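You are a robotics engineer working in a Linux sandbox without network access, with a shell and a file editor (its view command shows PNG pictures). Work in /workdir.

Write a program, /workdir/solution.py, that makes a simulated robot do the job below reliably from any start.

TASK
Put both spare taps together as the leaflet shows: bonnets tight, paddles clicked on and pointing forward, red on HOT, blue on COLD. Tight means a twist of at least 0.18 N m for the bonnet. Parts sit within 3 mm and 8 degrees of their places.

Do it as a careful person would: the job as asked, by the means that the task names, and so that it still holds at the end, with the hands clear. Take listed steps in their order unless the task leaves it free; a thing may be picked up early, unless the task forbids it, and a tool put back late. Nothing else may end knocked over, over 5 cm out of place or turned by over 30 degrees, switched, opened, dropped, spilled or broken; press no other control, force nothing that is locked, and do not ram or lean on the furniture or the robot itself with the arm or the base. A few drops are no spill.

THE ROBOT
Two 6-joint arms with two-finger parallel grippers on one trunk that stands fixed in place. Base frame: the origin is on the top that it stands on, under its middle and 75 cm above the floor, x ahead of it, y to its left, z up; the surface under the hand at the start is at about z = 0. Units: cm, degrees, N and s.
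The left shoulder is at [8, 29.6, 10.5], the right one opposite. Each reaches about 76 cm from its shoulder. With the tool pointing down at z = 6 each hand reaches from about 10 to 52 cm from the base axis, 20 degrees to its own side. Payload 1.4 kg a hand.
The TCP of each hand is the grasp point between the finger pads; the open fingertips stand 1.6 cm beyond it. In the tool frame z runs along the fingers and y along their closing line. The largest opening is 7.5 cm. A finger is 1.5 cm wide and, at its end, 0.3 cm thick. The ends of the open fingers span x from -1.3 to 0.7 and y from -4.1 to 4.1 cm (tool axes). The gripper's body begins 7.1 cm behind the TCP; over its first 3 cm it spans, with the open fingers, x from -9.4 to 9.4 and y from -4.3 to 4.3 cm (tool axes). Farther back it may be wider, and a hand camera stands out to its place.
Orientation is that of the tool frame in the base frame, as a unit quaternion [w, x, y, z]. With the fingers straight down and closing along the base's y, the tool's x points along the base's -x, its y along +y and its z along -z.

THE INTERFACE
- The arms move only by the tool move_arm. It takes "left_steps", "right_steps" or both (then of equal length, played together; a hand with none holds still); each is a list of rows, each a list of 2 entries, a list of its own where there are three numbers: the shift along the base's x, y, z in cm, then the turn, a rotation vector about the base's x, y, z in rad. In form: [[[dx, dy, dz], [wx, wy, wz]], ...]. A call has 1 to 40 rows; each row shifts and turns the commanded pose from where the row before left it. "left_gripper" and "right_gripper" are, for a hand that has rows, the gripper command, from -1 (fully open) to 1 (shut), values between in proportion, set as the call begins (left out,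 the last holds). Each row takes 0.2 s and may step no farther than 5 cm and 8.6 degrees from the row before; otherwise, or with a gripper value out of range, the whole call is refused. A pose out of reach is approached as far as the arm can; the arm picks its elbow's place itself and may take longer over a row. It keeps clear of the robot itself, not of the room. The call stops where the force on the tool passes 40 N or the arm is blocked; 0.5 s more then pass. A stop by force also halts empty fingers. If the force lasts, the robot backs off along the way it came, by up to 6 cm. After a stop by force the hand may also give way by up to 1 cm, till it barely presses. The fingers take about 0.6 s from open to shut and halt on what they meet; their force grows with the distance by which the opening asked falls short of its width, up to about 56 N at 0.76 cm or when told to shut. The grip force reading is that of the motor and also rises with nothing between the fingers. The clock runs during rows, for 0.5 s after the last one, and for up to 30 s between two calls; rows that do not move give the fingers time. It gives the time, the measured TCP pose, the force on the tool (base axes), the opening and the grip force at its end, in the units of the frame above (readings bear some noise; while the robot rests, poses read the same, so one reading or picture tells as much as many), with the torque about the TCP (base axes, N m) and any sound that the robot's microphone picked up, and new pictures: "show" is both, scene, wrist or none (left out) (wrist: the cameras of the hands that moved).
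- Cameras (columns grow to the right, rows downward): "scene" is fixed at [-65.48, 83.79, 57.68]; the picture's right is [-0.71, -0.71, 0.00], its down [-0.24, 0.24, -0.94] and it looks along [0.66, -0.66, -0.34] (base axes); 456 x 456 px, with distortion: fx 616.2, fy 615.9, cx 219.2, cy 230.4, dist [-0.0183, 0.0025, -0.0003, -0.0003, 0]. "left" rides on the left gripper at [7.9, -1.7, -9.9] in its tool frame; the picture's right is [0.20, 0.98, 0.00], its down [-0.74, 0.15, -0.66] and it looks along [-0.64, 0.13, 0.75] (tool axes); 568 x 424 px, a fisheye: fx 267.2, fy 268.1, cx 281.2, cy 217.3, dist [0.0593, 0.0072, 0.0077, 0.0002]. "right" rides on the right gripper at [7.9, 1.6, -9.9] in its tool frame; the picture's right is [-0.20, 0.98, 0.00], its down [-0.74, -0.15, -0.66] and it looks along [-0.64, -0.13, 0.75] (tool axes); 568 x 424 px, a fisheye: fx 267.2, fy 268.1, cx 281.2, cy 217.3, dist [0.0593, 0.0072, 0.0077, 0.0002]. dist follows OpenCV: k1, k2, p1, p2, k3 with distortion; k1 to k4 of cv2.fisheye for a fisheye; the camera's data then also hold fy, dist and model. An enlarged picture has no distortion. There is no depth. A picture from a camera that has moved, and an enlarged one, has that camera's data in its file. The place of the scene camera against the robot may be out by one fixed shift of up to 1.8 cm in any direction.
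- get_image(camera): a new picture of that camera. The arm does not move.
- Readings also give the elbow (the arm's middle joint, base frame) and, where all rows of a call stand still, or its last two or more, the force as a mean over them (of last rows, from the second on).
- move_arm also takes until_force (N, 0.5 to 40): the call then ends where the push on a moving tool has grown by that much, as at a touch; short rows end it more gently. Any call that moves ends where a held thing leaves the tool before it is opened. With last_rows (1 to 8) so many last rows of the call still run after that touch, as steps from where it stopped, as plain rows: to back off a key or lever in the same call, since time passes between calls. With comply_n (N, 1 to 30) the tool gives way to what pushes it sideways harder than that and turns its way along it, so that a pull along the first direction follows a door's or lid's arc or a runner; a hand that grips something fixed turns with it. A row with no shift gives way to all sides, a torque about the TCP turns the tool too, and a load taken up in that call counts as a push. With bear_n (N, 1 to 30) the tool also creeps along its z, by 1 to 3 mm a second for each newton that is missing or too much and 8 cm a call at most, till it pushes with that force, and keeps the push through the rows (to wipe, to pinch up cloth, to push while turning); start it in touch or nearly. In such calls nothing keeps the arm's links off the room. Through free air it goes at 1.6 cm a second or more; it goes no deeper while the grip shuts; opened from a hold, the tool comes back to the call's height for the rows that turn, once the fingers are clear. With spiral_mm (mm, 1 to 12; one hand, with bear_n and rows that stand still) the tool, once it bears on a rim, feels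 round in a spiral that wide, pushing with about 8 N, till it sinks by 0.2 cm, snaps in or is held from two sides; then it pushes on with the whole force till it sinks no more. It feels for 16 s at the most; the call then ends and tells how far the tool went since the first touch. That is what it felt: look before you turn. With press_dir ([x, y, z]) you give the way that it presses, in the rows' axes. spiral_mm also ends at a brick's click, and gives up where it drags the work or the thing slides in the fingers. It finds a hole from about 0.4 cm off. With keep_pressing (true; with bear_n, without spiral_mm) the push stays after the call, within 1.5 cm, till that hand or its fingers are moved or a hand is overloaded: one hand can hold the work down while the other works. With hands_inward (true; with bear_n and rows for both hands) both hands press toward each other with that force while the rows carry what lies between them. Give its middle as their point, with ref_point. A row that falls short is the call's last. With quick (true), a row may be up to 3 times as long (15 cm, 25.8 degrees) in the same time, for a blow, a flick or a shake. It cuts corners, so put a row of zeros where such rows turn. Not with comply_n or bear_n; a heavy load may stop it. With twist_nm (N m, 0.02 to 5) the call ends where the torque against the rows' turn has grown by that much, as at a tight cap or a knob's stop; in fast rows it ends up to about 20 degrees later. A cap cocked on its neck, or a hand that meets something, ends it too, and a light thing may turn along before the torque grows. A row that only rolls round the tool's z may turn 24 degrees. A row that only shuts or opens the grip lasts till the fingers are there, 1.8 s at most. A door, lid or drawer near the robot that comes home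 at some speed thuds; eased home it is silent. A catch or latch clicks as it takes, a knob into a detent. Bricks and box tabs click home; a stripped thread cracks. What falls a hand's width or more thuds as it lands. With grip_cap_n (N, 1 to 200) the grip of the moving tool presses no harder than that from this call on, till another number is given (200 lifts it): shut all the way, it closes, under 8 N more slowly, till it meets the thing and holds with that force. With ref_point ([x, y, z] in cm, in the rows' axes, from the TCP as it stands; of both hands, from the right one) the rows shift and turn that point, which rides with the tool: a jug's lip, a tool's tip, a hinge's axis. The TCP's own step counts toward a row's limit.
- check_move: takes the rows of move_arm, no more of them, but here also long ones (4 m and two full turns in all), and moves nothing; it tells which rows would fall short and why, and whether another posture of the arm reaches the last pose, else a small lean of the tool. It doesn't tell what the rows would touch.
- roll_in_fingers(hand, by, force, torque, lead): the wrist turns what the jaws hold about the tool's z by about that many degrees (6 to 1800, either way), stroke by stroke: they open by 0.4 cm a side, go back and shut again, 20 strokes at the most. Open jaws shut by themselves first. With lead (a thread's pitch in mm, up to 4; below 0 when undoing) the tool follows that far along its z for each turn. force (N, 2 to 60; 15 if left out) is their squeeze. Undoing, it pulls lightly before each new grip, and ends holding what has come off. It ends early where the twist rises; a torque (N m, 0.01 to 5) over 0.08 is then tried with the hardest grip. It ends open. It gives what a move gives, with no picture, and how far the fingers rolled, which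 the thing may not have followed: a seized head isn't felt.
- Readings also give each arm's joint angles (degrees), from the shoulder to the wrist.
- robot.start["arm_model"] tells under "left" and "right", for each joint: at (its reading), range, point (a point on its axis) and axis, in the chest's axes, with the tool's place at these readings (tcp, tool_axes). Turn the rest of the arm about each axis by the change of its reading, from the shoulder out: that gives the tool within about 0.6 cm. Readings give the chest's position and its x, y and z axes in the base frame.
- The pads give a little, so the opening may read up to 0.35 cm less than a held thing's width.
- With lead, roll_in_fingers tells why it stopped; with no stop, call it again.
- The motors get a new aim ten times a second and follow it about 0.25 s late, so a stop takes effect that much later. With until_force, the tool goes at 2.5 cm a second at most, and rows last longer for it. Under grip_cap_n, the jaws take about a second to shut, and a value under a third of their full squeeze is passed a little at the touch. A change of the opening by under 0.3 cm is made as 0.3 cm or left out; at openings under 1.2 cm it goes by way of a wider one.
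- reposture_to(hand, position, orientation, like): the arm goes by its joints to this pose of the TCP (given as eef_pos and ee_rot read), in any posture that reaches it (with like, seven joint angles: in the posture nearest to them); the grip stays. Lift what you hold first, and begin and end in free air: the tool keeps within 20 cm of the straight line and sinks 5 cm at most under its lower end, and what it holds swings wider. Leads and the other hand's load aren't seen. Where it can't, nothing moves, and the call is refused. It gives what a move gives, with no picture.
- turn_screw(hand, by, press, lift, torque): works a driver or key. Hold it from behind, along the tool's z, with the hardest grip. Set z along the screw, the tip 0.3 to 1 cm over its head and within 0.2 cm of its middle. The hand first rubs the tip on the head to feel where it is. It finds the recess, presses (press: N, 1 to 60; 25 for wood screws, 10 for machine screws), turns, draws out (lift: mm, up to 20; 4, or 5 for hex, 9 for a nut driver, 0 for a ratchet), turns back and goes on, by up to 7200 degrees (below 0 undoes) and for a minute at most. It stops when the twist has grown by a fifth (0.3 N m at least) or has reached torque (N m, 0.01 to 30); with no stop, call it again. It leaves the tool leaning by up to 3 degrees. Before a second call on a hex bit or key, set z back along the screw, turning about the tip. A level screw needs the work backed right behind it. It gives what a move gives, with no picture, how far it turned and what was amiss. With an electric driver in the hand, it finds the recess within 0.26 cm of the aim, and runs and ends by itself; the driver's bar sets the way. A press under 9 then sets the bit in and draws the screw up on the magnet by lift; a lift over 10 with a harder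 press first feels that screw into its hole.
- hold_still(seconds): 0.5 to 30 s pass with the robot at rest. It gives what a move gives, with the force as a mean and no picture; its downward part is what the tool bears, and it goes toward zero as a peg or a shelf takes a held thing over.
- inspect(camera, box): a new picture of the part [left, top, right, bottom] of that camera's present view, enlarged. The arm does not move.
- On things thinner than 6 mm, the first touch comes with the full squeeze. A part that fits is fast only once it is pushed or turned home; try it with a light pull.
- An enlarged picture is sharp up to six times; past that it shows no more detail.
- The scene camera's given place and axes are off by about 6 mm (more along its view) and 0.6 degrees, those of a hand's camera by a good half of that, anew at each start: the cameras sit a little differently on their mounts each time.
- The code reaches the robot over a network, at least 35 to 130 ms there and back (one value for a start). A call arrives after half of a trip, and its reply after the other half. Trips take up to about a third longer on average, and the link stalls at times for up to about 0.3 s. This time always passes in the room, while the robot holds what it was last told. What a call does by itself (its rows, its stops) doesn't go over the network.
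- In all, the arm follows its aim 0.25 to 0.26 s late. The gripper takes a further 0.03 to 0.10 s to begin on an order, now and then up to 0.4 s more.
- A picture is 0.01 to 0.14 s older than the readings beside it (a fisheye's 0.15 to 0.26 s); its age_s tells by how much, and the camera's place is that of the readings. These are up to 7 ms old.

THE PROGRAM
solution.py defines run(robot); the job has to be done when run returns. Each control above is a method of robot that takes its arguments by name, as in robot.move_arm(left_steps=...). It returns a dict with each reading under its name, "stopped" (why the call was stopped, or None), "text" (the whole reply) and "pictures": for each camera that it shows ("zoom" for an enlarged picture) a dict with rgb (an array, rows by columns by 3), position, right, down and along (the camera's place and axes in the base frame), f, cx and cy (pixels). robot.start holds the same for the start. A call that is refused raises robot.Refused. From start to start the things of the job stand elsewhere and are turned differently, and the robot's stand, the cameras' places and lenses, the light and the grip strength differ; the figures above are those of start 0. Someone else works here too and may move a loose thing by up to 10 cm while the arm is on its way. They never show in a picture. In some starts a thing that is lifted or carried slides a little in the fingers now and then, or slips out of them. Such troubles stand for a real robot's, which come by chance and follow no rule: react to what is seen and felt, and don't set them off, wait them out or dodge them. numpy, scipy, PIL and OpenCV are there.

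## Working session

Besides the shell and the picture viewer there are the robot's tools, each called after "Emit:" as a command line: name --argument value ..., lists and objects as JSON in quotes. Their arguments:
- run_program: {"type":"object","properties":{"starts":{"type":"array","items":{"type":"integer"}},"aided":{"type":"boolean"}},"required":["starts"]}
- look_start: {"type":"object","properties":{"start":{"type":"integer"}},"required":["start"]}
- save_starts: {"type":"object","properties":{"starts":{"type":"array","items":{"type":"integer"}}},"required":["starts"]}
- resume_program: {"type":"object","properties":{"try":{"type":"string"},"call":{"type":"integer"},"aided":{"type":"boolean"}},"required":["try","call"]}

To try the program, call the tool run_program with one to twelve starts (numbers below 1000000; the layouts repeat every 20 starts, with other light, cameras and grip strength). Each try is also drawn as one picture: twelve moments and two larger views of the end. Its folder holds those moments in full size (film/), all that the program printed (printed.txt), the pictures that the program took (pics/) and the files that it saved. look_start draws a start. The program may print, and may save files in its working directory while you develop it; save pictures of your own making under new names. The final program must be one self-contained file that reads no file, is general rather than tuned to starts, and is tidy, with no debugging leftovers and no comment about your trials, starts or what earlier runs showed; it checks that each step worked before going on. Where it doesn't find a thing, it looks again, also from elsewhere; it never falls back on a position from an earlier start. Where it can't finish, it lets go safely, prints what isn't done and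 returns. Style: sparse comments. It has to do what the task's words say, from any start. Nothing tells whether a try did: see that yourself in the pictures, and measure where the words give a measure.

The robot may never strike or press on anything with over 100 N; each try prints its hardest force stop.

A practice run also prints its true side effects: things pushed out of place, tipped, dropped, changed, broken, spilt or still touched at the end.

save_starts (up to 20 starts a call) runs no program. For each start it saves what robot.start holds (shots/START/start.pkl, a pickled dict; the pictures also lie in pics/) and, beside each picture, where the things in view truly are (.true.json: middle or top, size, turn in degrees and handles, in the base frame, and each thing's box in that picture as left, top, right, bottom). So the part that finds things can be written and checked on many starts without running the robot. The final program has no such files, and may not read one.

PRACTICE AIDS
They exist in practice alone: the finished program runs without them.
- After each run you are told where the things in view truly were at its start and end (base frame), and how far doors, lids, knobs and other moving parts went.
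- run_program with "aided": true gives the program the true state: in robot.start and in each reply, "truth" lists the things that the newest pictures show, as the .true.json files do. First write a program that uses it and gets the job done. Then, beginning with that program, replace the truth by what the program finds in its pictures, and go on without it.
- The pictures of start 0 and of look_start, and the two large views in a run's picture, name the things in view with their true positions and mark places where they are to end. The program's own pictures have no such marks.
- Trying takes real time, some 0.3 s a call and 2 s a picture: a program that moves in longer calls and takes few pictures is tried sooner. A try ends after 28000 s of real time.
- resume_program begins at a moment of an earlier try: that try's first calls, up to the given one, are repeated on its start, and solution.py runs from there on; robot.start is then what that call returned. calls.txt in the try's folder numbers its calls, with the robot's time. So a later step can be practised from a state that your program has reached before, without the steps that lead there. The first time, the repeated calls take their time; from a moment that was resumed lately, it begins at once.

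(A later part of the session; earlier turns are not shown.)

View /workdir/runs/041_start455/film.png

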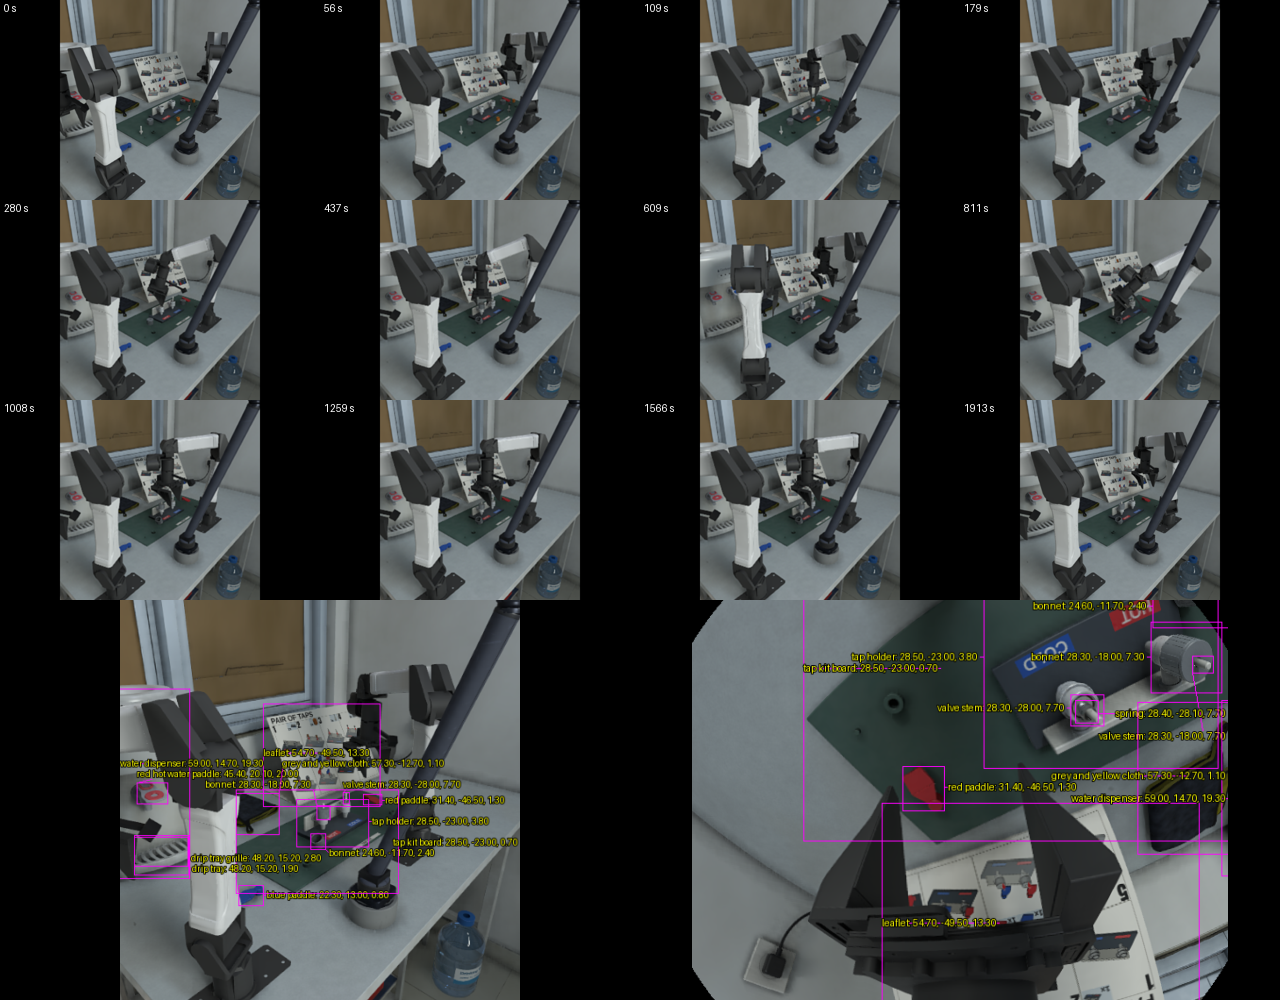

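```bash
cd /workdir && ls runs/041_start455 && ls runs/041_start455/pics | wc -l && grep -n "left the tool" runs/041_start455/calls.txt | cut -c1-200; head -c 600 runs/041_start455/calls.txt; echo; tail -n 12 runs/041_start455/calls.txt | cut -c1-220; sed -n 1990,2135p solution.py
```

```text
calls.txt
film
film.png
pics
printed.txt
solution.py
548
1 3.7 s move_arm
2 3.8 s get_image
3 3.8 s inspect
4 3.9 s inspect
5 5.7 s move_arm
6 5.7 s get_image
7 5.8 s inspect
8 5.9 s inspect
9 9.3 s move_arm
10 9.3 s get_image
11 11.4 s move_arm
12 13.8 s move_arm
13 13.8 s get_image
14 17.1 s move_arm
15 17.2 s get_image
16 21.6 s move_arm
17 21.8 s check_move
18 26.6 s move_arm
19 26.6 s get_image
20 30.3 s move_arm
21 30.3 s get_image
22 35.4 s move_arm
23 35.4 s get_image
24 38.7 s move_arm
25 38.8 s get_image
26 39.0 s inspect
27 40.1 s inspect
28 41.0 s inspect
29 44.2 s move_arm
30 44.3 s get_image
31 44.5 s inspect
32 45.7 s check_move
33 50
1025 1906.4 s check_move
1026 1906.6 s check_move
1027 1906.9 s check_move
1028 1907.1 s check_move
1029 1907.3 s check_move
1030 1907.5 s check_move
1031 1907.6 s check_move
1032 1907.8 s check_move
1033 1908.0 s check_move
1034 1908.2 s check_move
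1035 1908.5 s check_move
1036 1912.6 s move_arm
        self.travel(arm, self.scene.above(arm, pose(tool_turn(heading(foot - arm.base) + roll), foot + 10.5 * UP), 2.0), gape)
        self.learn(arm)
        return arm

    def screw(self, name):
        """Turns a bonnet down its thread, stroke by stroke, and tightens it."""
        kind, gape = KINDS["bonnet"], 4.8
        arm = self.visit(name, gape, 100 * DEG)
        swing = heading(self.scene.tap(name)[:3, 3] - arm.base)

        def measure():
            return find_bonnet(arm.zoom(apply(tap, 7.4 * UP), 2.9), name, tap)

        def grasp(roll):
            return pose(tool_turn(swing + roll * DEG), apply(tap, (height + 2.6) * UP))

        def stroke(degrees, step, sink=0.0):
            n = int(abs(degrees) / step) + 1
            return [shifted(about(tap, -degrees * t * DEG * UP) @ arm.pose, -sink * t * UP) for t in np.arange(1, n + 1) / n]

        tap = self.scene.tap(name)
        tap, height = measure()
        arm.lower([shifted(grasp(100), 1.8 * UP), grasp(100)], 6)
        for _ in range(9):
            tap, height = measure()
            arm.settle(grasp(100), 0.08)
            arm.close(kind.force)
            if not arm.grips(kind):
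                raise Trouble(f"the fingers missed the {name} bonnet")
            if height > 6.62:
                stopped = arm.move(stroke(200, 7), rest=0, bear_n=6, twist_nm=0.25)["stopped"]
            else:
                stopped = arm.move(stroke(200, 7, 0.16), rest=0, twist_nm=0.15)["stopped"]
            arm.open(gape)
            arm.move(arm.arc(arm.pose, grasp(40 if stopped else 100)))
            if stopped:
                break
        else:
            raise Trouble(f"the {name} bonnet does not run home")
        tap, height = measure()
        arm.settle(grasp(40), 0.08)
        arm.close(45)
        if height > kind.seat + 0.2:
            arm.move(stroke(-60, 7))
            raise Trouble(f"the {name} bonnet binds above its seat")
        stops = []
        while len(stops) < 4 and stops[-2:] != [True, True]:
            stops.append(bool(arm.move(stroke(45, 2.5), rest=0, twist_nm=0.45)["stopped"]))
        arm.open(gape)
        self.rise(arm, 3.5)
        if stops[-2:] != [True, True]:
            raise Trouble(f"the {name} bonnet is not tight yet")
        self.tight.add(name)

    def search(self, kind):
        """Looks for a missing part round where it was last; if none is left on the map, all over."""
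        taps, cells = self.scene.lacking(kind), self.zone(9)
        lost, self.lost = self.lost, None
        if len(self.scene.likeliest(kind, 2)) >= len(taps):
            return
        if lost is not None:
            for name in taps:
                if norm((self.scene.tap(name)[:3, 3] - lost)[:2]) < 4 and self.check_tap(self.visit(name, kind.gape), kind, name):
                    return
            self.survey(cells[norm((cells - lost)[:, :2]) < 15], 5, kind, len(taps))
        if not self.scene.likeliest(kind, 1):
            self.survey(cells, 4, kind, 1)
        if not self.scene.likeliest(kind, 1):
            if not any(self.check_tap(self.visit(name, kind.gape), kind, name) for name in taps):
                self.scene.ghosts = []
                for thing in self.scene.things:
                    thing.misses = 0
                raise Trouble(f"no {kind.name} is to be had")

    def fit(self):
        """Gets one more part onto a tap."""
        kind, done = self.due(), len(self.scene.built())
        for _ in range(14):
            arm = next((arm for arm in self.arms if arm.held), None)
            if arm and (arm.held.kind is not kind or arm.held.misses > 2):
                self.set_aside(arm)
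            elif arm:
                plan = self.plan(kind)
                step = simplest(lambda relays: [plan.onward(arm, arm.held, relays if relays < 3 else -1)])
                (self.insert if step.tap else self.put_down)(step)
            elif self.lost is not None or not self.scene.likeliest(kind, 1):
                self.search(kind)
            else:
                self.take(kind)
            if len(self.scene.built()) > done:
                return
        raise Trouble(f"the {kind.name} does not get to a tap")

    def recover(self):
        """Frees the hands after a step went wrong. A part that is still held stays so."""
        for arm in self.arms:
            if arm.held:
                arm.play([], rest=5)
                if not arm.grips(arm.held.kind):
                    self.lost, arm.held = arm.pose[:3, 3], None
            if arm.shut and not arm.held:
                arm.open(arm.opening + 1.3)
            if arm.pose[2, 3] < 12:
                arm.play(arm.rows(arm.line(self.scene.above(arm, arm.pose))))

    def insist(self, action, *arguments):
        for self.setbacks in range(max(min(self.patience, 16), 4)):
            try:
                if self.setbacks:
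                    self.recover()
                return action(*arguments)
            except Trouble as trouble:
                self.patience -= 1
                print(f"{trouble}; trying again")
        raise Trouble("too many setbacks")

    def assemble(self):
        self.insist(self.calibrate)
        self.insist(self.survey, self.zone(), 8)
        while self.due() and self.patience > 0:
            self.insist(self.fit)
            for name in TAPS:
                if KINDS["bonnet"] in self.scene.fitted[name] and name not in self.tight:
                    self.insist(self.screw, name)

    def leave(self):
        """Puts down whatever is still held and takes the hands away."""
        self.recover()
        for arm in self.arms:
            if arm.held:
                self.set_aside(arm)
            self.park(arm)

    def undone(self):
        missing = [f"{kind.name} on {name}" for kind in KINDS.values() for name in self.scene.lacking(kind)]
        return missing + [f"bonnet tight on {name}" for name in TAPS if name not in self.tight]


def run(robot):
    job = Job(robot)
    for stage in (job.assemble, functools.partial(job.insist, job.leave)):
        try:
            stage()
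        except Trouble as trouble:
            print(f"giving up: {trouble}")
    print("not done: " + ", ".join(job.undone()) if job.undone() else "both taps are put together")
```

```bash
cd /workdir && ls runs/041_start455/pics | tail -n 70 | tr '\n' ' '; echo; awk '{print $1,$2,$4}' runs/041_start455/calls.txt | awk 'NR>380{ if ($3!=p) printf "\n%s %s %s", $1,$2,$3; else printf "."; p=$3}' | tail -n 110 | tr '\n' ';' | cut -c1-3500; echo; grep -n "clear way" -B42 -A12 solution.py
```

```text
526_zoom.json 526_zoom.png 527_zoom.json 527_zoom.png 530_right.json 530_right.png 531_zoom.json 531_zoom.png 532_zoom.json 532_zoom.png 533_zoom.json 533_zoom.png 535_right.json 535_right.png 536_zoom.json 536_zoom.png 537_zoom.json 537_zoom.png 538_zoom.json 538_zoom.png 540_right.json 540_right.png 541_zoom.json 541_zoom.png 545_left.json 545_left.png 546_zoom.json 546_zoom.png 547_zoom.json 547_zoom.png 549_zoom.json 549_zoom.png 553_right.json 553_right.png 554_zoom.json 554_zoom.png 556_right.json 556_right.png 557_zoom.json 557_zoom.png 558_zoom.json 558_zoom.png 559_zoom.json 559_zoom.png 561_right.json 561_right.png 562_zoom.json 562_zoom.png 564_right.json 564_right.png 565_zoom.json 565_zoom.png 567_right.json 567_right.png 568_zoom.json 568_zoom.png 569_zoom.json 569_zoom.png 570_zoom.json 570_zoom.png 572_right.json 572_right.png 573_zoom.json 573_zoom.png 574_zoom.json 574_zoom.png 576_right.json 576_right.png 577_zoom.json 577_zoom.png 
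;381 602.5 inspect..;384 609.0 move_arm;385 609.1 get_image;386 609.3 inspect.;388 611.1 check_move;389 615.5 move_arm.;391 618.4 get_image;392 618.5 inspect..;395 623.3 move_arm;396 623.3 get_image;397 623.5 inspect..;400 628.8 move_arm;401 628.8 get_image;402 629.0 inspect.;404 633.9 move_arm;405 634.0 get_image;406 634.1 inspect;407 638.6 move_arm;408 638.8 get_image;409 639.0 inspect..;412 645.2 move_arm;413 645.2 get_image;414 645.4 inspect..;417 653.7 move_arm;418 653.8 get_image;419 654.0 inspect;420 658.0 move_arm;421 658.0 get_image;422 658.2 inspect.;424 667.8 move_arm;425 667.8 get_image;426 668.0 inspect;427 675.2 move_arm;428 675.4 check_move;429 680.6 move_arm;430 680.7 get_image;431 680.9 inspect..;434 686.3 move_arm;435 686.4 get_image;436 686.5 inspect.;438 688.4 check_move;439 692.8 move_arm.;441 695.9 get_image;442 696.0 inspect;443 699.1 move_arm;444 699.1 get_image;445 699.3 inspect..;448 706.3 move_arm;449 706.4 get_image;450 706.5 inspect..;453 715.1 move_arm;454 715.1 get_image;455 715.4 inspect.;457 754.1 move_arm;458 754.1 get_image;459 754.3 inspect.;461 760.2 move_arm.;463 764.6 get_image;464 764.8 inspect;465 768.8 move_arm;466 768.9 get_image;467 769.0 inspect..;470 776.5 move_arm;471 776.5 get_image;472 776.8 inspect;473 810.9 move_arm;474 811.0 get_image;475 811.1 inspect.;477 817.4 move_arm.;479 823.2 get_image;480 823.4 inspect..;483 829.6 move_arm;484 829.6 get_image;485 829.8 inspect..;488 837.9 move_arm;489 837.9 get_image;490 838.1 inspect;491 847.4 move_arm;492 847.6 check_move;493 853.2 move_arm;494 853.2 get_image;495 853.4 inspect..;498 857.4 check_move;499 862.8 move_arm.;501 867.7 get_image;502 867.9 inspect;503 871.8 move_arm;504 871.9 get_image;505 872.1 inspect..;508 877.8 move_arm;509 877.8 get_image;510 878.0 inspect;511 881.7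 move_arm;512 881.7 get_image;513 881.9 inspect;514 886.4 move_arm;515 886.5 get_image;516 886.7 inspect..;519 891.5 move_arm;520 891.5 get_image;521 891.7 inspect.;523 897.4 move_arm;524 897.4 get_image;525 897.7 inspect;526 905.4 check_move.............................................................................................................................................................................................................................................................................................................................................................................................................................................................................................................................;1036 1912.6 move_arm

1344-        for thing in sorted(tries, key=lambda thing: -thing.evidence)[:3]:
1345-            doubt = (0.1, 0.1, 0.15, 0.01) if wiry else (0.15, 0.15, 0.15, 0.03 if len(tilts) == 1 else 0.1)
1346-            seen = judged(view, kind, refine(view, kind, thing.T, doubt, blocks, (12, 8, 6, 4, 3)[2 * wiry:]), blocks)
1347-            if seen.score > least and tint_names(view.tint(kind.shape, seen.T, blocks)) == kind.tint:
1348-                found.append(seen)
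1349-        if found and (wiry or strongest(found).score > 0.7):
1350-            break
1351-    return strongest(found)
1352-
1353-# ---------------------------------------------------------------- planning
1354-
1355-RELAY = 1.0
1356-PITCHES = np.array([0, 15, -15, 30, -31, 46]) * DEG
1357-SKEWS = np.array([0, 15, -15, 30, -30, 75, -75, 90]) * DEG
1358-SWAYS = np.array([0, 12, -12]) * DEG  # sideways leans, to keep a hand off the foot of its arm
1359-FINGERTIP = np.array([(0.68, 0, 1.55), (-0.58, 0, 1.55)])
1360-# A pose G of an arm with a part held in it: to pick that up, to fit it on a tap, or to put it down.
1361-Step = collections.namedtuple("Step", "cost arm G held tap source", defaults=(None, None))
1362-
1363-
1364-class Router:
1365-    """Finds clear paths."""
1366-
1367-    def __init__(self, scene):
1368-        self.scene = scene
1369-
1370-    def route(self, arm, goal, opening):
1371-        """A clear path to a pose, as low as the things on the way allow."""
1372-        start, points, fingers = arm.pose, self.scene.obstacles(), finger_sweep(0.0, round(opening, 1))
1373-        load, hang = [], 1.7
1374-        if arm.held:
1375-            load, hang = arm.held.solids, max(hang, apply(arm.held.T, arm.held.kind.skin)[:, 2].max())
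1376-        ends = [self.scene.room(arm, T, points, fingers, load) for T in (start, goal)]
1377-        ways = self.ways(arm, start, goal)
1378-        for margin, way, level in itertools.product((1.0, 0.3), ways, (6.3, 9, 12.3)):
1379-            near = way is ways[0] and norm(goal[:2, 3] - start[:2, 3]) < 2.5
1380-            path = self.lifted(arm, way, 0.0 if near else level + hang)
1381-            needed = [min(margin, *(end - 0.1 + 0.15 * margin * norm(T[:2, 3] - E[:2, 3]) for end, E in zip(ends, (start, goal))))
1382-                      for T in path]
1383-            if path and all(self.scene.room(arm, T, points, fingers, load) >= n for T, n in zip(path, needed)):
1384-                if arm.spares_itself(path):
1385-                    return path
1386:        raise Trouble(f"the {arm.name} arm finds no clear way")
1387-
1388-    def ways(self, arm, start, goal):
1389-        """The arc between two poses, the same bowed in and out, and a way with the hand drawn in for the swing."""
1390-        arc = [start] + arm.arc(start, goal)
1391-        bulge = np.sin(np.linspace(0, np.pi, len(arc))) ** 2
1392-        bowed = [[arm.unpolar(arm.polar(T) - b * np.r_[0, tuck, 0, 0, 0, lean * DEG, 0]) for T, b in zip(arc, bulge)]
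1393-                 for tuck, lean in ((6, 8), (-5, 0))]
1394-        stops = [start, *(arm.unpolar(np.r_[c[0], 19, c[2:4], 0, 0, 0]) for c in map(arm.polar, (start, goal))), goal]
1395-        return [arc, *bowed, sum(map(arm.arc, stops, stops[1:]), [start])]
1396-
1397-    def lifted(self, arm, way, z):
1398-        """A way raised toward a height, as far as the arm reaches."""
```

```bash
cd /workdir && cat exp/f3.py; cat build.py; grep -n "^class \|^def \|    def " solution.py | sed -n 60,200p | awk '{printf "%s %s %s | ", $1,$2,$3}'
```

```text
def run(robot):
    job = resume(robot, "/workdir/runs/035_start379/ck447.pkl"); job.link.last.update({k: v for k, v in robot.start.items() if k != "pictures"})
    job.assemble(); job.insist(job.leave); print(job.undone())
import sys,glob
s=''.join(open(f).read() for f in sorted(glob.glob('/workdir/src/[a-z]_*.py')))
if len(sys.argv)>1:
    s+=open('/workdir/dev.py').read()
    if sys.argv[1]!='dev': s+='\n'+open(sys.argv[1]).read()
    s+='\n_run = run\ndef run(robot): dev_run(_run, robot)\n'
compile(s,'solution.py','exec'); open('/workdir/solution.py','w').write(s); print(s.count('\n'),'lines')
395: def grain(self, | 408: def outline(self, | 418: def snap(self, | 434: def agreement(self, | 444: def support(self, | 447: def tint(self, | 453: def slide(self, | 472:def fit(views, shape, | 490: def misses(at): | 505:def swivel(view, shape, | 517:def find_labels(view, centre, | 554:def tool_turn(yaw, pitch=0.0): | 559:def yaw_of(T):  | 563:def pitch_of(T):  | 568:class Arm:  | 571: def __init__(self, | 590: def chain(self, | 599: def true_joints(self, | 607: def true_pose(self, | 612: def mount(self, | 615: def angles(self, | 631: def within(self, | 634: def reaches(self, | 641: def solve(self, | 652: def reading(self, | 656: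 def joints(self): | 660: def read_pose(self): | 664: def pose(self): | 668: def opening(self): | 671: def command(self, | 675: def steps(self, | 679: def rows(self, | 686: def spares_itself(self, | 697: def play(self, | 708: def line(self, | 711: def polar(self, | 717: def unpolar(self, | 721: def arc(self, | 728: def move(self, | 742: def ease_wrist(self, | 750: def settle(self, | 758: def lower(self, | 768: def close(self, | 771: def open(self, | 775: def grips(self, | 778: def view(self, | 782: def load(self): | 785: def look(self): | 788: def enlarge(self, | 791: def zoom(self, | 798: def eye_load(self): | 802:class Link:  | 805: def __init__(self, | 809: def call(self, | 822:class Calibration:  | 825: def __init__(self, | 833: def board(self): | 836: def fix_board(self): | 840: def forget_nudge(self, | 845: def span(self, | 849: def linearize(self, | 856: def update(self, | 866: def trust_fingertips(self, | 873: def see_fingers(self, | 893: def see_board(self, | 897: def model(x): | 914:def skin(walls):  | 919:class Kind:  | 927: def __init__(self, | 941: def resting(self, | 945: def settled(self, | 951: def postures(self, | 967:class Thing:  | 970: def __init__(self, | 975: def middle(self): | 979: def solids(self): | 982: def same(self, | 986:def strongest(things):  | 1008:def finger_sweep(narrow, wide): | 1013:class Scene:  | 1016: def __init__(self, | 1024: def board(self): | 1028: def holder(self): | 1031: def tap(self, | 1034: def on_robot(self, | 1039: def seat(self, | 1042: def built(self): | 1045: def lacking(self, | 1049: def enter(self, | 1059: def likeliest(self, | 1063: def loose(self): | 1067: def studs(self): | 1070: def landmarks(self): | 1073: def blocks(self): | 1077: def mouth(self, | 1082: def obstacles(self, | 1087: def floor(self, | 1092: def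 grounded(self, | 1095: def bounds(self, | 1105: def room(self, | 1113: def above(self, | 1124:def tint_names(colours):  | 1128:def area(view, T, | 1135:def erase_board(view, scene): | 1157:def seeds(view, scene, | 1180:def refine(view, kind, | 1189:def slid(view, shape, | 1198:def judged(view, kind, | 1205:def match(view, scene, | 1225:def covers(view, thing, | 1229:def shown(view, thing, | 1235:def sight(view, scene, | 1261:def relocate(view, scene, | 1272:def find_held(view, arm, | 1284: def score(T, | 1287: def fitted(T, | 1306:def find_tap(view, scene, | 1318:def find_bonnet(view, name, | 1332:def find_on_tap(view, scene, | 1364:class Router:  | 1367: def __init__(self, | 1370: def route(self, | 1388: def ways(self, | 1397: def lifted(self, | 1408: def lookout(self, | 1422:def holds(thing, yaws, | 1449:def askew(held):  | 1454:def simplest(steps):  | 1464:class Plan:  | 1467: def __init__(self, | 1476: def remembered(self, | 1482: def strain(self, | 1491: def tip_height(self, | 1495: def off_floor(self, | 1498: def squeeze(self, | 1509: def cheapest(self, | 1521: def spared(self, | 1524: def pickup(self, | 1526: def price(cost, | 1548: def onward(self, | 1551: def fitting(self, | 
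```

```bash
cd /workdir && sed -n 611,760p solution.py; sed -n 912,1122p solution.py
```

```text
    def mount(self, x=None):
        return nudged(self.drawn_mount, (self.x if x is None else x)[MOUNT])

    def angles(self, T):
        """The joint angles of the drawn arm for a pose; beyond its reach, the elbow is straight."""
        wrist = apply(T, WRIST) - self.base
        swing = heading(wrist)
        R = turn(-swing * UP) @ T[:3, :3]
        pitch, aside = np.arctan2(-R[0, 2], -R[2, 2]), np.arcsin(np.clip(R[1, 2], -1, 1))
        roll = heading((turn([0, pitch, 0]) @ turn([aside, 0, 0])).T @ -R[:, 0])
        r = np.hypot(*wrist[:2]) + 7.4 * np.sin(pitch) - 2.0
        z = wrist[2] + 7.4 * np.cos(pitch) - self.points[1, 2]
        bend = (r * r + z * z - UPPER ** 2 - FORE ** 2) / (2 * UPPER * FORE)
        elbow = np.arccos(np.clip(bend, -1, 1))
        shoulder = np.arctan2(r, z) - np.arctan2(FORE * np.sin(elbow), UPPER + FORE * np.cos(elbow))
        elbow += STRAIGHT
        return np.array([-self.side * swing, shoulder, elbow, pitch - shoulder - elbow + np.pi,
                         np.pi / 2 + self.side * aside, self.side * roll])

    def within(self, q, margin):
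        return bool(np.all((q > self.range[:, 0] + margin) & (q < self.range[:, 1] - margin)))

    def reaches(self, T, margin=2.5 * DEG):
        """Whether the joints keep off their ends at a pose, both as they truly stand and as they read."""
        q = self.angles(shifted(T, -self.x[20:23]))
        read = q - self.x[:6]
        return (q[2] > STRAIGHT + 14 * DEG and read[3] < self.wrist_stop - margin
                and self.within(q, margin) and self.within(read, margin))

    def solve(self, T):
        """The joint readings at which the tool truly stands at T."""
        T = nudged(T, -self.x[LOCAL])
        wanted = self.angles(shifted(T, -self.x[20:23] - T[:3, :3] @ self.x[23:26]))
        q = wanted - self.x[:6]
        for _ in range(3):
            q = q + wanted - self.angles(self.chain(self.true_joints(q, self.x))[0])
        if wanted[2] < STRAIGHT + 3 * DEG or not self.within(q, -DEG):
            raise Trouble(f"the {self.name} arm cannot reach {np.round(T[:3, 3], 1)}")
        return q

    def reading(self, key):
        return self.link.last[f"{self.name}_{key}"]

    @property
    def joints(self):
        return np.array(self.reading("joint angles"))[JOINTS] * DEG

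    @property
    def read_pose(self):
        return pose(Rotation.from_quat(np.roll(self.reading("ee_rot"), -1)).as_matrix(), self.reading("eef_pos"))

    @property
    def pose(self):
        return self.true_pose(self.joints, self.read_pose)

    @property
    def opening(self):
        return self.reading("opening")

    def command(self, T):
        """The pose to ask for so that the tool truly stands at T."""
        return self.chain(self.solve(T))[0]

    def steps(self, commands):
        pairs = zip([self.read_pose] + commands, commands)
        return [(b[:3, 3] - a[:3, 3], rotvec(b[:3, :3] @ a[:3, :3].T)) for a, b in pairs]

    def rows(self, path):
        rows = []
        for shift, spin in self.steps([self.command(T) for T in path]):
            n = int(max(norm(shift) / 4.5, norm(spin) / (8.3 * DEG))) + 1
            rows += [[(shift / n).tolist(), (spin / n).tolist()]] * n
        return rows

    def spares_itself(self, path, margin=0.0):
        """Asks the robot whether a path, and a margin round its end, is clear of its own body."""
        if min(self.polar(T)[1] for T in path) > 20:
            return True
        end = shifted(path[-1], -self.x[20:23])
        inward = unit((self.base - end[:3, 3]) * [1, 1, 0])
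        around = [shifted(end, margin * (inward + s * np.cross(UP, inward))) for s in (1, -1) if margin]
        commands = [self.command(T) for T in path[::-1][::len(path) // 30 + 1][::-1]] + around
        rows = [[shift.tolist(), spin.tolist()] for shift, spin in self.steps(commands)]
        return "body" not in self.link.call("check_move", **{f"{self.name}_steps": rows})["text"]

    def play(self, rows, opening=None, rest=0, **options):
        rows = rows + [[[0, 0, 0], [0, 0, 0]]] * rest
        if opening is not None:
            self.shut = opening == 0
            options[f"{self.name}_gripper"] = float(np.clip(1 - opening / 3.75, -1, 1))
        for i in range(0, len(rows), 40):
            reply = self.link.call("move_arm", **{f"{self.name}_steps": rows[i:i + 40]}, **options)
            if reply["stopped"] or "out of reach" in reply["text"]:
                break
        return reply

    def line(self, goal):
        return between(self.pose, goal)

    def polar(self, T):
        """A pose as swing, radius and height about the arm's base, yaw against the swing, and lean."""
        p = T[:3, 3] - self.base
        lean = rotvec(T[:3, :3] @ tool_turn(yaw_of(T)).T) @ turn(yaw_of(T) * UP)
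        return np.r_[heading(p), np.hypot(*p[:2]), p[2], wrap(yaw_of(T) - heading(p)), lean]

    def unpolar(self, c):
        R = turn((c[0] + c[3]) * UP) @ turn(c[4:]) @ DOWN
        return pose(R, self.base + [c[1] * np.cos(c[0]), c[1] * np.sin(c[0]), c[2]])

    def arc(self, start, goal):
        a, b = self.polar(start), self.polar(goal)
        d = b - a
        span = np.hypot(norm(d[1:3]), d[0] * max(a[1], b[1]))
        n = int(max(span / 2.2, (abs(d[0] + d[3]) + norm(d[4:])) / (5.2 * DEG))) + 1
        return [self.unpolar(a + d * t * t * (3 - 2 * t)) for t in np.arange(1, n + 1) / n]

    def move(self, path, rest=1, **options):
        reply = self.play(self.rows(path), rest=rest, **options)
        if reply["stopped"]:
            if "asked" not in reply["stopped"]:
                raise Trouble(reply["stopped"].split(";")[0])
        elif "bear_n" not in options:
            if "joint 4 at its end" in reply["text"]:
                self.ease_wrist(self.range[3, 1])
            elif "out of reach" not in reply["text"]:
                self.ease_wrist(self.solve(path[-1])[3])
            if norm(self.pose[:3, 3] - path[-1][:3, 3]) > 2.0:
                raise Trouble(f"the {self.name} arm fell short")
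        return reply

    def ease_wrist(self, asked):
        """If the wrist has met its stop short of the angle asked, notes where and takes the excess back."""
        q = self.joints
        if 77 * DEG < q[3] < asked - 2 * DEG:
            self.wrist_stop = q[3] + DEG
            q[3] -= asked - q[3]
            self.play(self.rows([self.true_pose(q, self.chain(q)[0])]))

    def settle(self, goal, within=0.07):
        """Steps toward a pose till the fingertips rest there."""
        for _ in range(2):
            miss = gap(goal, self.pose)
            if norm(miss[:2]) < within and abs(miss[2]) < 2 * within and norm(miss[3:]) < 0.8 * DEG:
                break
            self.move(self.line(goal))

    def lower(self, path, force=4, enough=0.45):
        """Follows a path downward till something lastingly resists. Gives the height left to go."""
        for attempt in range(3):
# ---------------------------------------------------------------- the scene

def skin(walls):
    """Points all over round walls."""
    return np.vstack([ring(r, z, 0.3)[:, :3] for r, z0, z1 in walls for z in np.linspace(z0, z1, int((z1 - z0) / 0.6) + 2)])


class Kind:
    """A sort of thing. leans are those of its axis in the ways that it can rest; it rights itself from topple.

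    The fingers hold it, width apart and with force, at the first of grips when it stands and at the second when it lies.
    Going onto a tap, its foot passes the height entry, halts at aim for the last looks, is safe to let go below
    guided, is lowered to release, and ends at seat.
    """

    def __init__(self, name, shape, tint, leans=(0,), topple=18, width=0.0, force=0, grips=(0, 0), heights=(0,) * 5):
        self.name, self.shape, self.tint = name, shape, tint
        self.leans, self.topple = np.array(leans) * DEG, topple * DEG
        self.width, self.force, self.grips = width, force, grips
        self.entry, self.aim, self.guided, self.release, self.seat = heights
        self.round, self.firm = shape is not PADDLE, shape not in (CUP, SPRING)
        edges = shape.fixed[:, :3]
        self.height = edges[:, 2].max()
        self.middle = (edges.min(0) + edges.max(0)) / 2
        self.radius = norm(edges - self.middle).max()
        self.skin = np.vstack([skin(shape.walls), edges[::3], (0, 0, 0)])
        self.least = 0.26 if shape.wiry else 0.55
        self.gape = max(2.2, width + 1.1)

    def resting(self, R, point):
        """Its pose, turned by R, with its middle over a point and its lowest spot at that point's height."""
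        return pose(R, point - np.r_[(R @ self.middle)[:2], (self.skin @ R[2]).min()])

    def settled(self, R, point):
        """Its pose once it has tipped from R into the nearest way to rest."""
        lean = angle(R[:, 2], UP)
        tip = self.leans[np.abs(self.leans - lean).argmin()] - lean
        return self.resting(turn(tip * unit(np.cross(UP, R[:, 2]))) @ R, point)

    def postures(self, lean):
        span = 15 if self.round and np.sin(lean) < 0.1 else 180 if self.shape.wiry else 360
        return [turn(yaw * DEG * UP) @ turn([0, lean, 0]) for yaw in range(0, span, 15)]


KINDS = {kind.name: kind for kind in (
    Kind("seal cup", CUP, "orange", (0, 90, 180), 18, 1.9, 12, (1.6, 1.15), (RIM, 7.5, 6.65, 6.2, 4.7)),
    Kind("valve stem", STEM, "plain", (0, 100.7), 6, 0.6, 15, (3.15, 3.0), (RIM, 7.0, 5.95, 5.4, 5.55)),
    Kind("spring", SPRING, "plain", (0, 90), 18, 1.2, 8, (1.0, 1.0), (9.95, 10.3, 8.5, 7.3, 6.95)),
    Kind("bonnet", BONNET, "plain", (0, 90, 180), 18, 3.35, 25, (1.35, 1.4), (9.95, 8.4, 7.15, 6.6, 6.02)),
    Kind("red paddle", PADDLE, "red", (0, 164.4), 18, 1.8, 50, (0.72, 0.8), (9.95, 10.3, 9.15, 8.6, 8.7)),
    Kind("blue paddle", PADDLE, "blue", (0, 164.4), 18, 1.8, 50, (0.72, 0.8), (9.95, 10.3, 9.15, 8.6, 8.7)))}
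STUDS = [(kind, pose(p=(-7.47, s * y, BOARD_TOP))) for s in (1, -1)
         for kind, y in ((Kind("socket", SOCKET, "green"), 19.45), (Kind("peg", PEG, "green"), 24.95))]


class Thing:
    """score is how well its edges met a picture's on average; evidence also counts how many did, trust all sightings."""

    def __init__(self, kind, T, score=1.0, evidence=0.0):
        self.kind, self.T, self.score, self.evidence = kind, T, score, evidence
        self.trust, self.misses = evidence, 0

    @property
    def middle(self):
        return apply(self.T, self.kind.middle)

    @property
    def solids(self):
        return placed(self.T, self.kind.shape.solids)

    def same(self, other):
        return self.kind is other.kind and norm(self.middle - other.middle) < 0.8 + self.kind.radius / 2


def strongest(things):
    return max(filter(None, things), key=lambda thing: thing.evidence, default=None)


HOLDER_SKIN = np.vstack(
    [rectangle(-5, 5, -10, 10, z, 0.5, ANY)[:, :3] for z in (1.0, PLATE_TOP)]
    + [rectangle(2.9, 3.8, -8.5, 8.5, z, 0.5, ANY)[:, :3] for z in np.linspace(2.5, 5.85, 5)]
    + [at + np.vstack([skin([(1.35, 4.2, RIM), (1.65, 5.75, 6.05), (0.55, 2.6, 4.2)]),
                       rectangle(1.3, 3, -0.7, 0.7, 5.6, 0.4, ANY)[:, :3]]) for at in TAPS.values()])
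BOARD_SKIN = rectangle(-12.5, 12.5, -28.95, 28.95, BOARD_TOP, 0.35, ANY)[:, :3]
CAMERA = np.array([(7.9 - 0.65 * a + 0.76 * b, y, -9.95 + 0.76 * a + 0.65 * b)
                   for a in (1.0, -2.6) for b in (1.4, -1.4) for y in (3.3, -3.3)])
STALK = np.array(list(itertools.product((-7.5, 0), (-2.9, 2.9), (-10, -15))))
PALM_CORNERS = np.array(list(itertools.product((-9.4, 1.1), (-4.5, 4.5), (-10, -4.85))))
BODY = [PALM, hull(CAMERA), hull(np.vstack([STALK, CAMERA[4:]]))]
# What the arms keep off, in the board's axes: the leaning leaflet, the dispenser, its paddles, the wall.
KEEP_OFF = [hull([(x, y, z) for y in (-99, 99) for z in (0, 60) for x in (13.3 + 0.45 * z, 99)]),
            box(14.7, 99, 19.5, 99, -9, 99), box(12.5, 99, 28.5, 47.5, 17.5, 99), box(-99, 99, -99, -62, -9, 99)]
HOVER, LOW_HOVER = 4.5, 3.0


@functools.cache
def finger_sweep(narrow, wide):
    return [hull(np.vstack([(np.array(p) + [0, o / 2, 0]) * [1, s, 1] for o in (narrow, wide)]))
            for p in FINGER_PARTS for s in (1, -1)]


class Scene:
    """What is known to stand on the table."""

    def __init__(self, calibration):
        self.calibration = calibration
        self.holder_on_board = np.eye(4)
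        self.things = []
        self.ghosts = []  # sightings that a closer look did not bear out
        self.fitted = {name: [] for name in TAPS}

    @property
    def board(self):
        return self.calibration.board

    @property
    def holder(self):
        return self.board @ self.holder_on_board

    def tap(self, name):
        return self.holder @ pose(p=TAPS[name])

    def on_robot(self, points):
        """Which points of the table lie under the trunk or the arms' feet."""
        x, y = points[..., 0], np.abs(points[..., 1])
        return (x < 6.5) | ((x < 10.8) & (np.abs(y - 30) < 11))

    def seat(self, kind, name, height=None):
        return self.tap(name) @ pose(turn(np.pi * UP), (0, 0, kind.seat if height is None else height))

    def built(self):
        return [Thing(kind, self.seat(kind, name)) for name in TAPS for kind in self.fitted[name]]

    def lacking(self, kind):
        taps = {"red paddle": ["HOT"], "blue paddle": ["COLD"]}.get(kind.name, TAPS)
        return [name for name in taps if kind not in self.fitted[name]]

    def enter(self, thing, close):
        """Adds a sighting. It replaces what was thought to be there if it is from close by or clearer."""
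        if thing.score < thing.kind.least + 0.15 and any(map(thing.same, self.ghosts)):
            return
        twins = [t for t in self.things if thing.same(t) or norm(t.middle - thing.middle) < 1.0]
        best = thing if close else strongest([thing, *twins])
        same = [t for t in (thing, *twins) if t.kind is best.kind]
        best.trust, best.misses = sum(t.trust for t in same), max(t.misses for t in same)
        self.things = [t for t in self.things if t not in twins] + [best]

    def likeliest(self, kind, count):
        things = [t for t in self.things if t.kind is kind and t.misses < 3]
        return sorted(things, key=lambda t: -t.trust / (1 + t.misses))[:count]

    def loose(self):
        """The things on the map, less the faint ones beyond the number that is left of their kind."""
        return [t for t in self.things if t.score > t.kind.least + 0.2 or t in self.likeliest(t.kind, len(self.lacking(t.kind)))]

    def studs(self):
        return [Thing(kind, self.board @ T) for kind, T in STUDS]

    def landmarks(self):
        return Landmarks([TAG, moved(self.holder_on_board, LABELS)], solids=placed(self.holder_on_board, HOLDER_SOLIDS[1:]))

    def blocks(self):
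        """The holder and what is fitted to it, as solids."""
        return placed(self.holder, HOLDER_SOLIDS) + [s for thing in self.built() for s in thing.solids]

    def mouth(self, name, tap):
        """A tap's open body and what is fitted to it, as solids."""
        parts = [placed(shifted(tap, kind.seat * UP), kind.shape.solids) for kind in self.fitted[name]]
        return sum(parts, placed(tap, TAP_WALL))

    def obstacles(self, skip=None):
        things = [t for t in self.loose() + self.built() + self.studs() if t is not skip]
        fixed = [apply(self.holder, HOLDER_SKIN), apply(self.board, BOARD_SKIN)]
        return np.vstack(fixed + [apply(t.T, t.kind.skin) for t in things])

    def floor(self, points, grow=0.0):
        on_board = np.all(np.abs(apply(inv(self.board), points)[..., :2]) < np.add((12.5, 28.95), grow), -1)
        on_holder = np.all(np.abs(apply(inv(self.holder), points)[..., :2]) < np.add((5, 10), grow), -1)
        return np.where(on_holder, PLATE_TOP, BOARD_TOP * on_board)

    def grounded(self, point):
        return np.r_[point[:2], self.floor(point)]

    def bounds(self, arm, T):
        """The least clearance of a hand and wrist at T from the floor, the other arm's foot and the surroundings."""
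        wrist = apply(T, WRIST)
        across = unit(np.cross(UP, wrist - arm.base))
        motor = wrist + 9.3 * unit(np.cross(T[:3, 2], across))
        corners = np.vstack([apply(T, np.vstack([PALM_CORNERS, CAMERA])),
                             [motor + 3 * d for d in (across, -across, T[:3, 2], -T[:3, 2])]])
        return min(clearance(apply(inv(self.board), corners), KEEP_OFF), (corners[:, 2] - self.floor(corners, 0.5)).min() - 0.3,
                   norm(corners[:, :2] - arm.base[:2] * [1, -1]).min() - 8)

    def room(self, arm, T, points, fingers, load=()):
        """The least clearance of a hand at T, and of its load, from the points and the bounds."""
        room, near = min(self.bounds(arm, T), 2.0), apply(inv(T), points)
        near = near[(np.abs(near[:, 1]) < 7) & (np.abs(near[:, 0]) < 13) & (near[:, 2] < 8)]
        if not len(near):
            return room
        return min(room, clearance(near, [*fingers, *load]), clearance(near, BODY) - 0.4)

    def above(self, arm, T, rise=HOVER):
        """A pose raised by rise, or as far as the arm's reach and the bounds allow."""
        least = min(self.bounds(arm, T), 0.3) - 0.01
        raised = (shifted(T, d * UP) for d in np.arange(rise, 0, -0.3))
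        return next((U for U in raised if arm.reaches(U, DEG) and self.bounds(arm, U) >= least), T)

# ---------------------------------------------------------------- finding things

TINTS = {"orange": (0.48, -0.03), "red": (0.66, -0.36), "blue": (-0.42, -0.12), "plain": (-0.04, 0.0), "green": (-0.1, 0.13)}
```

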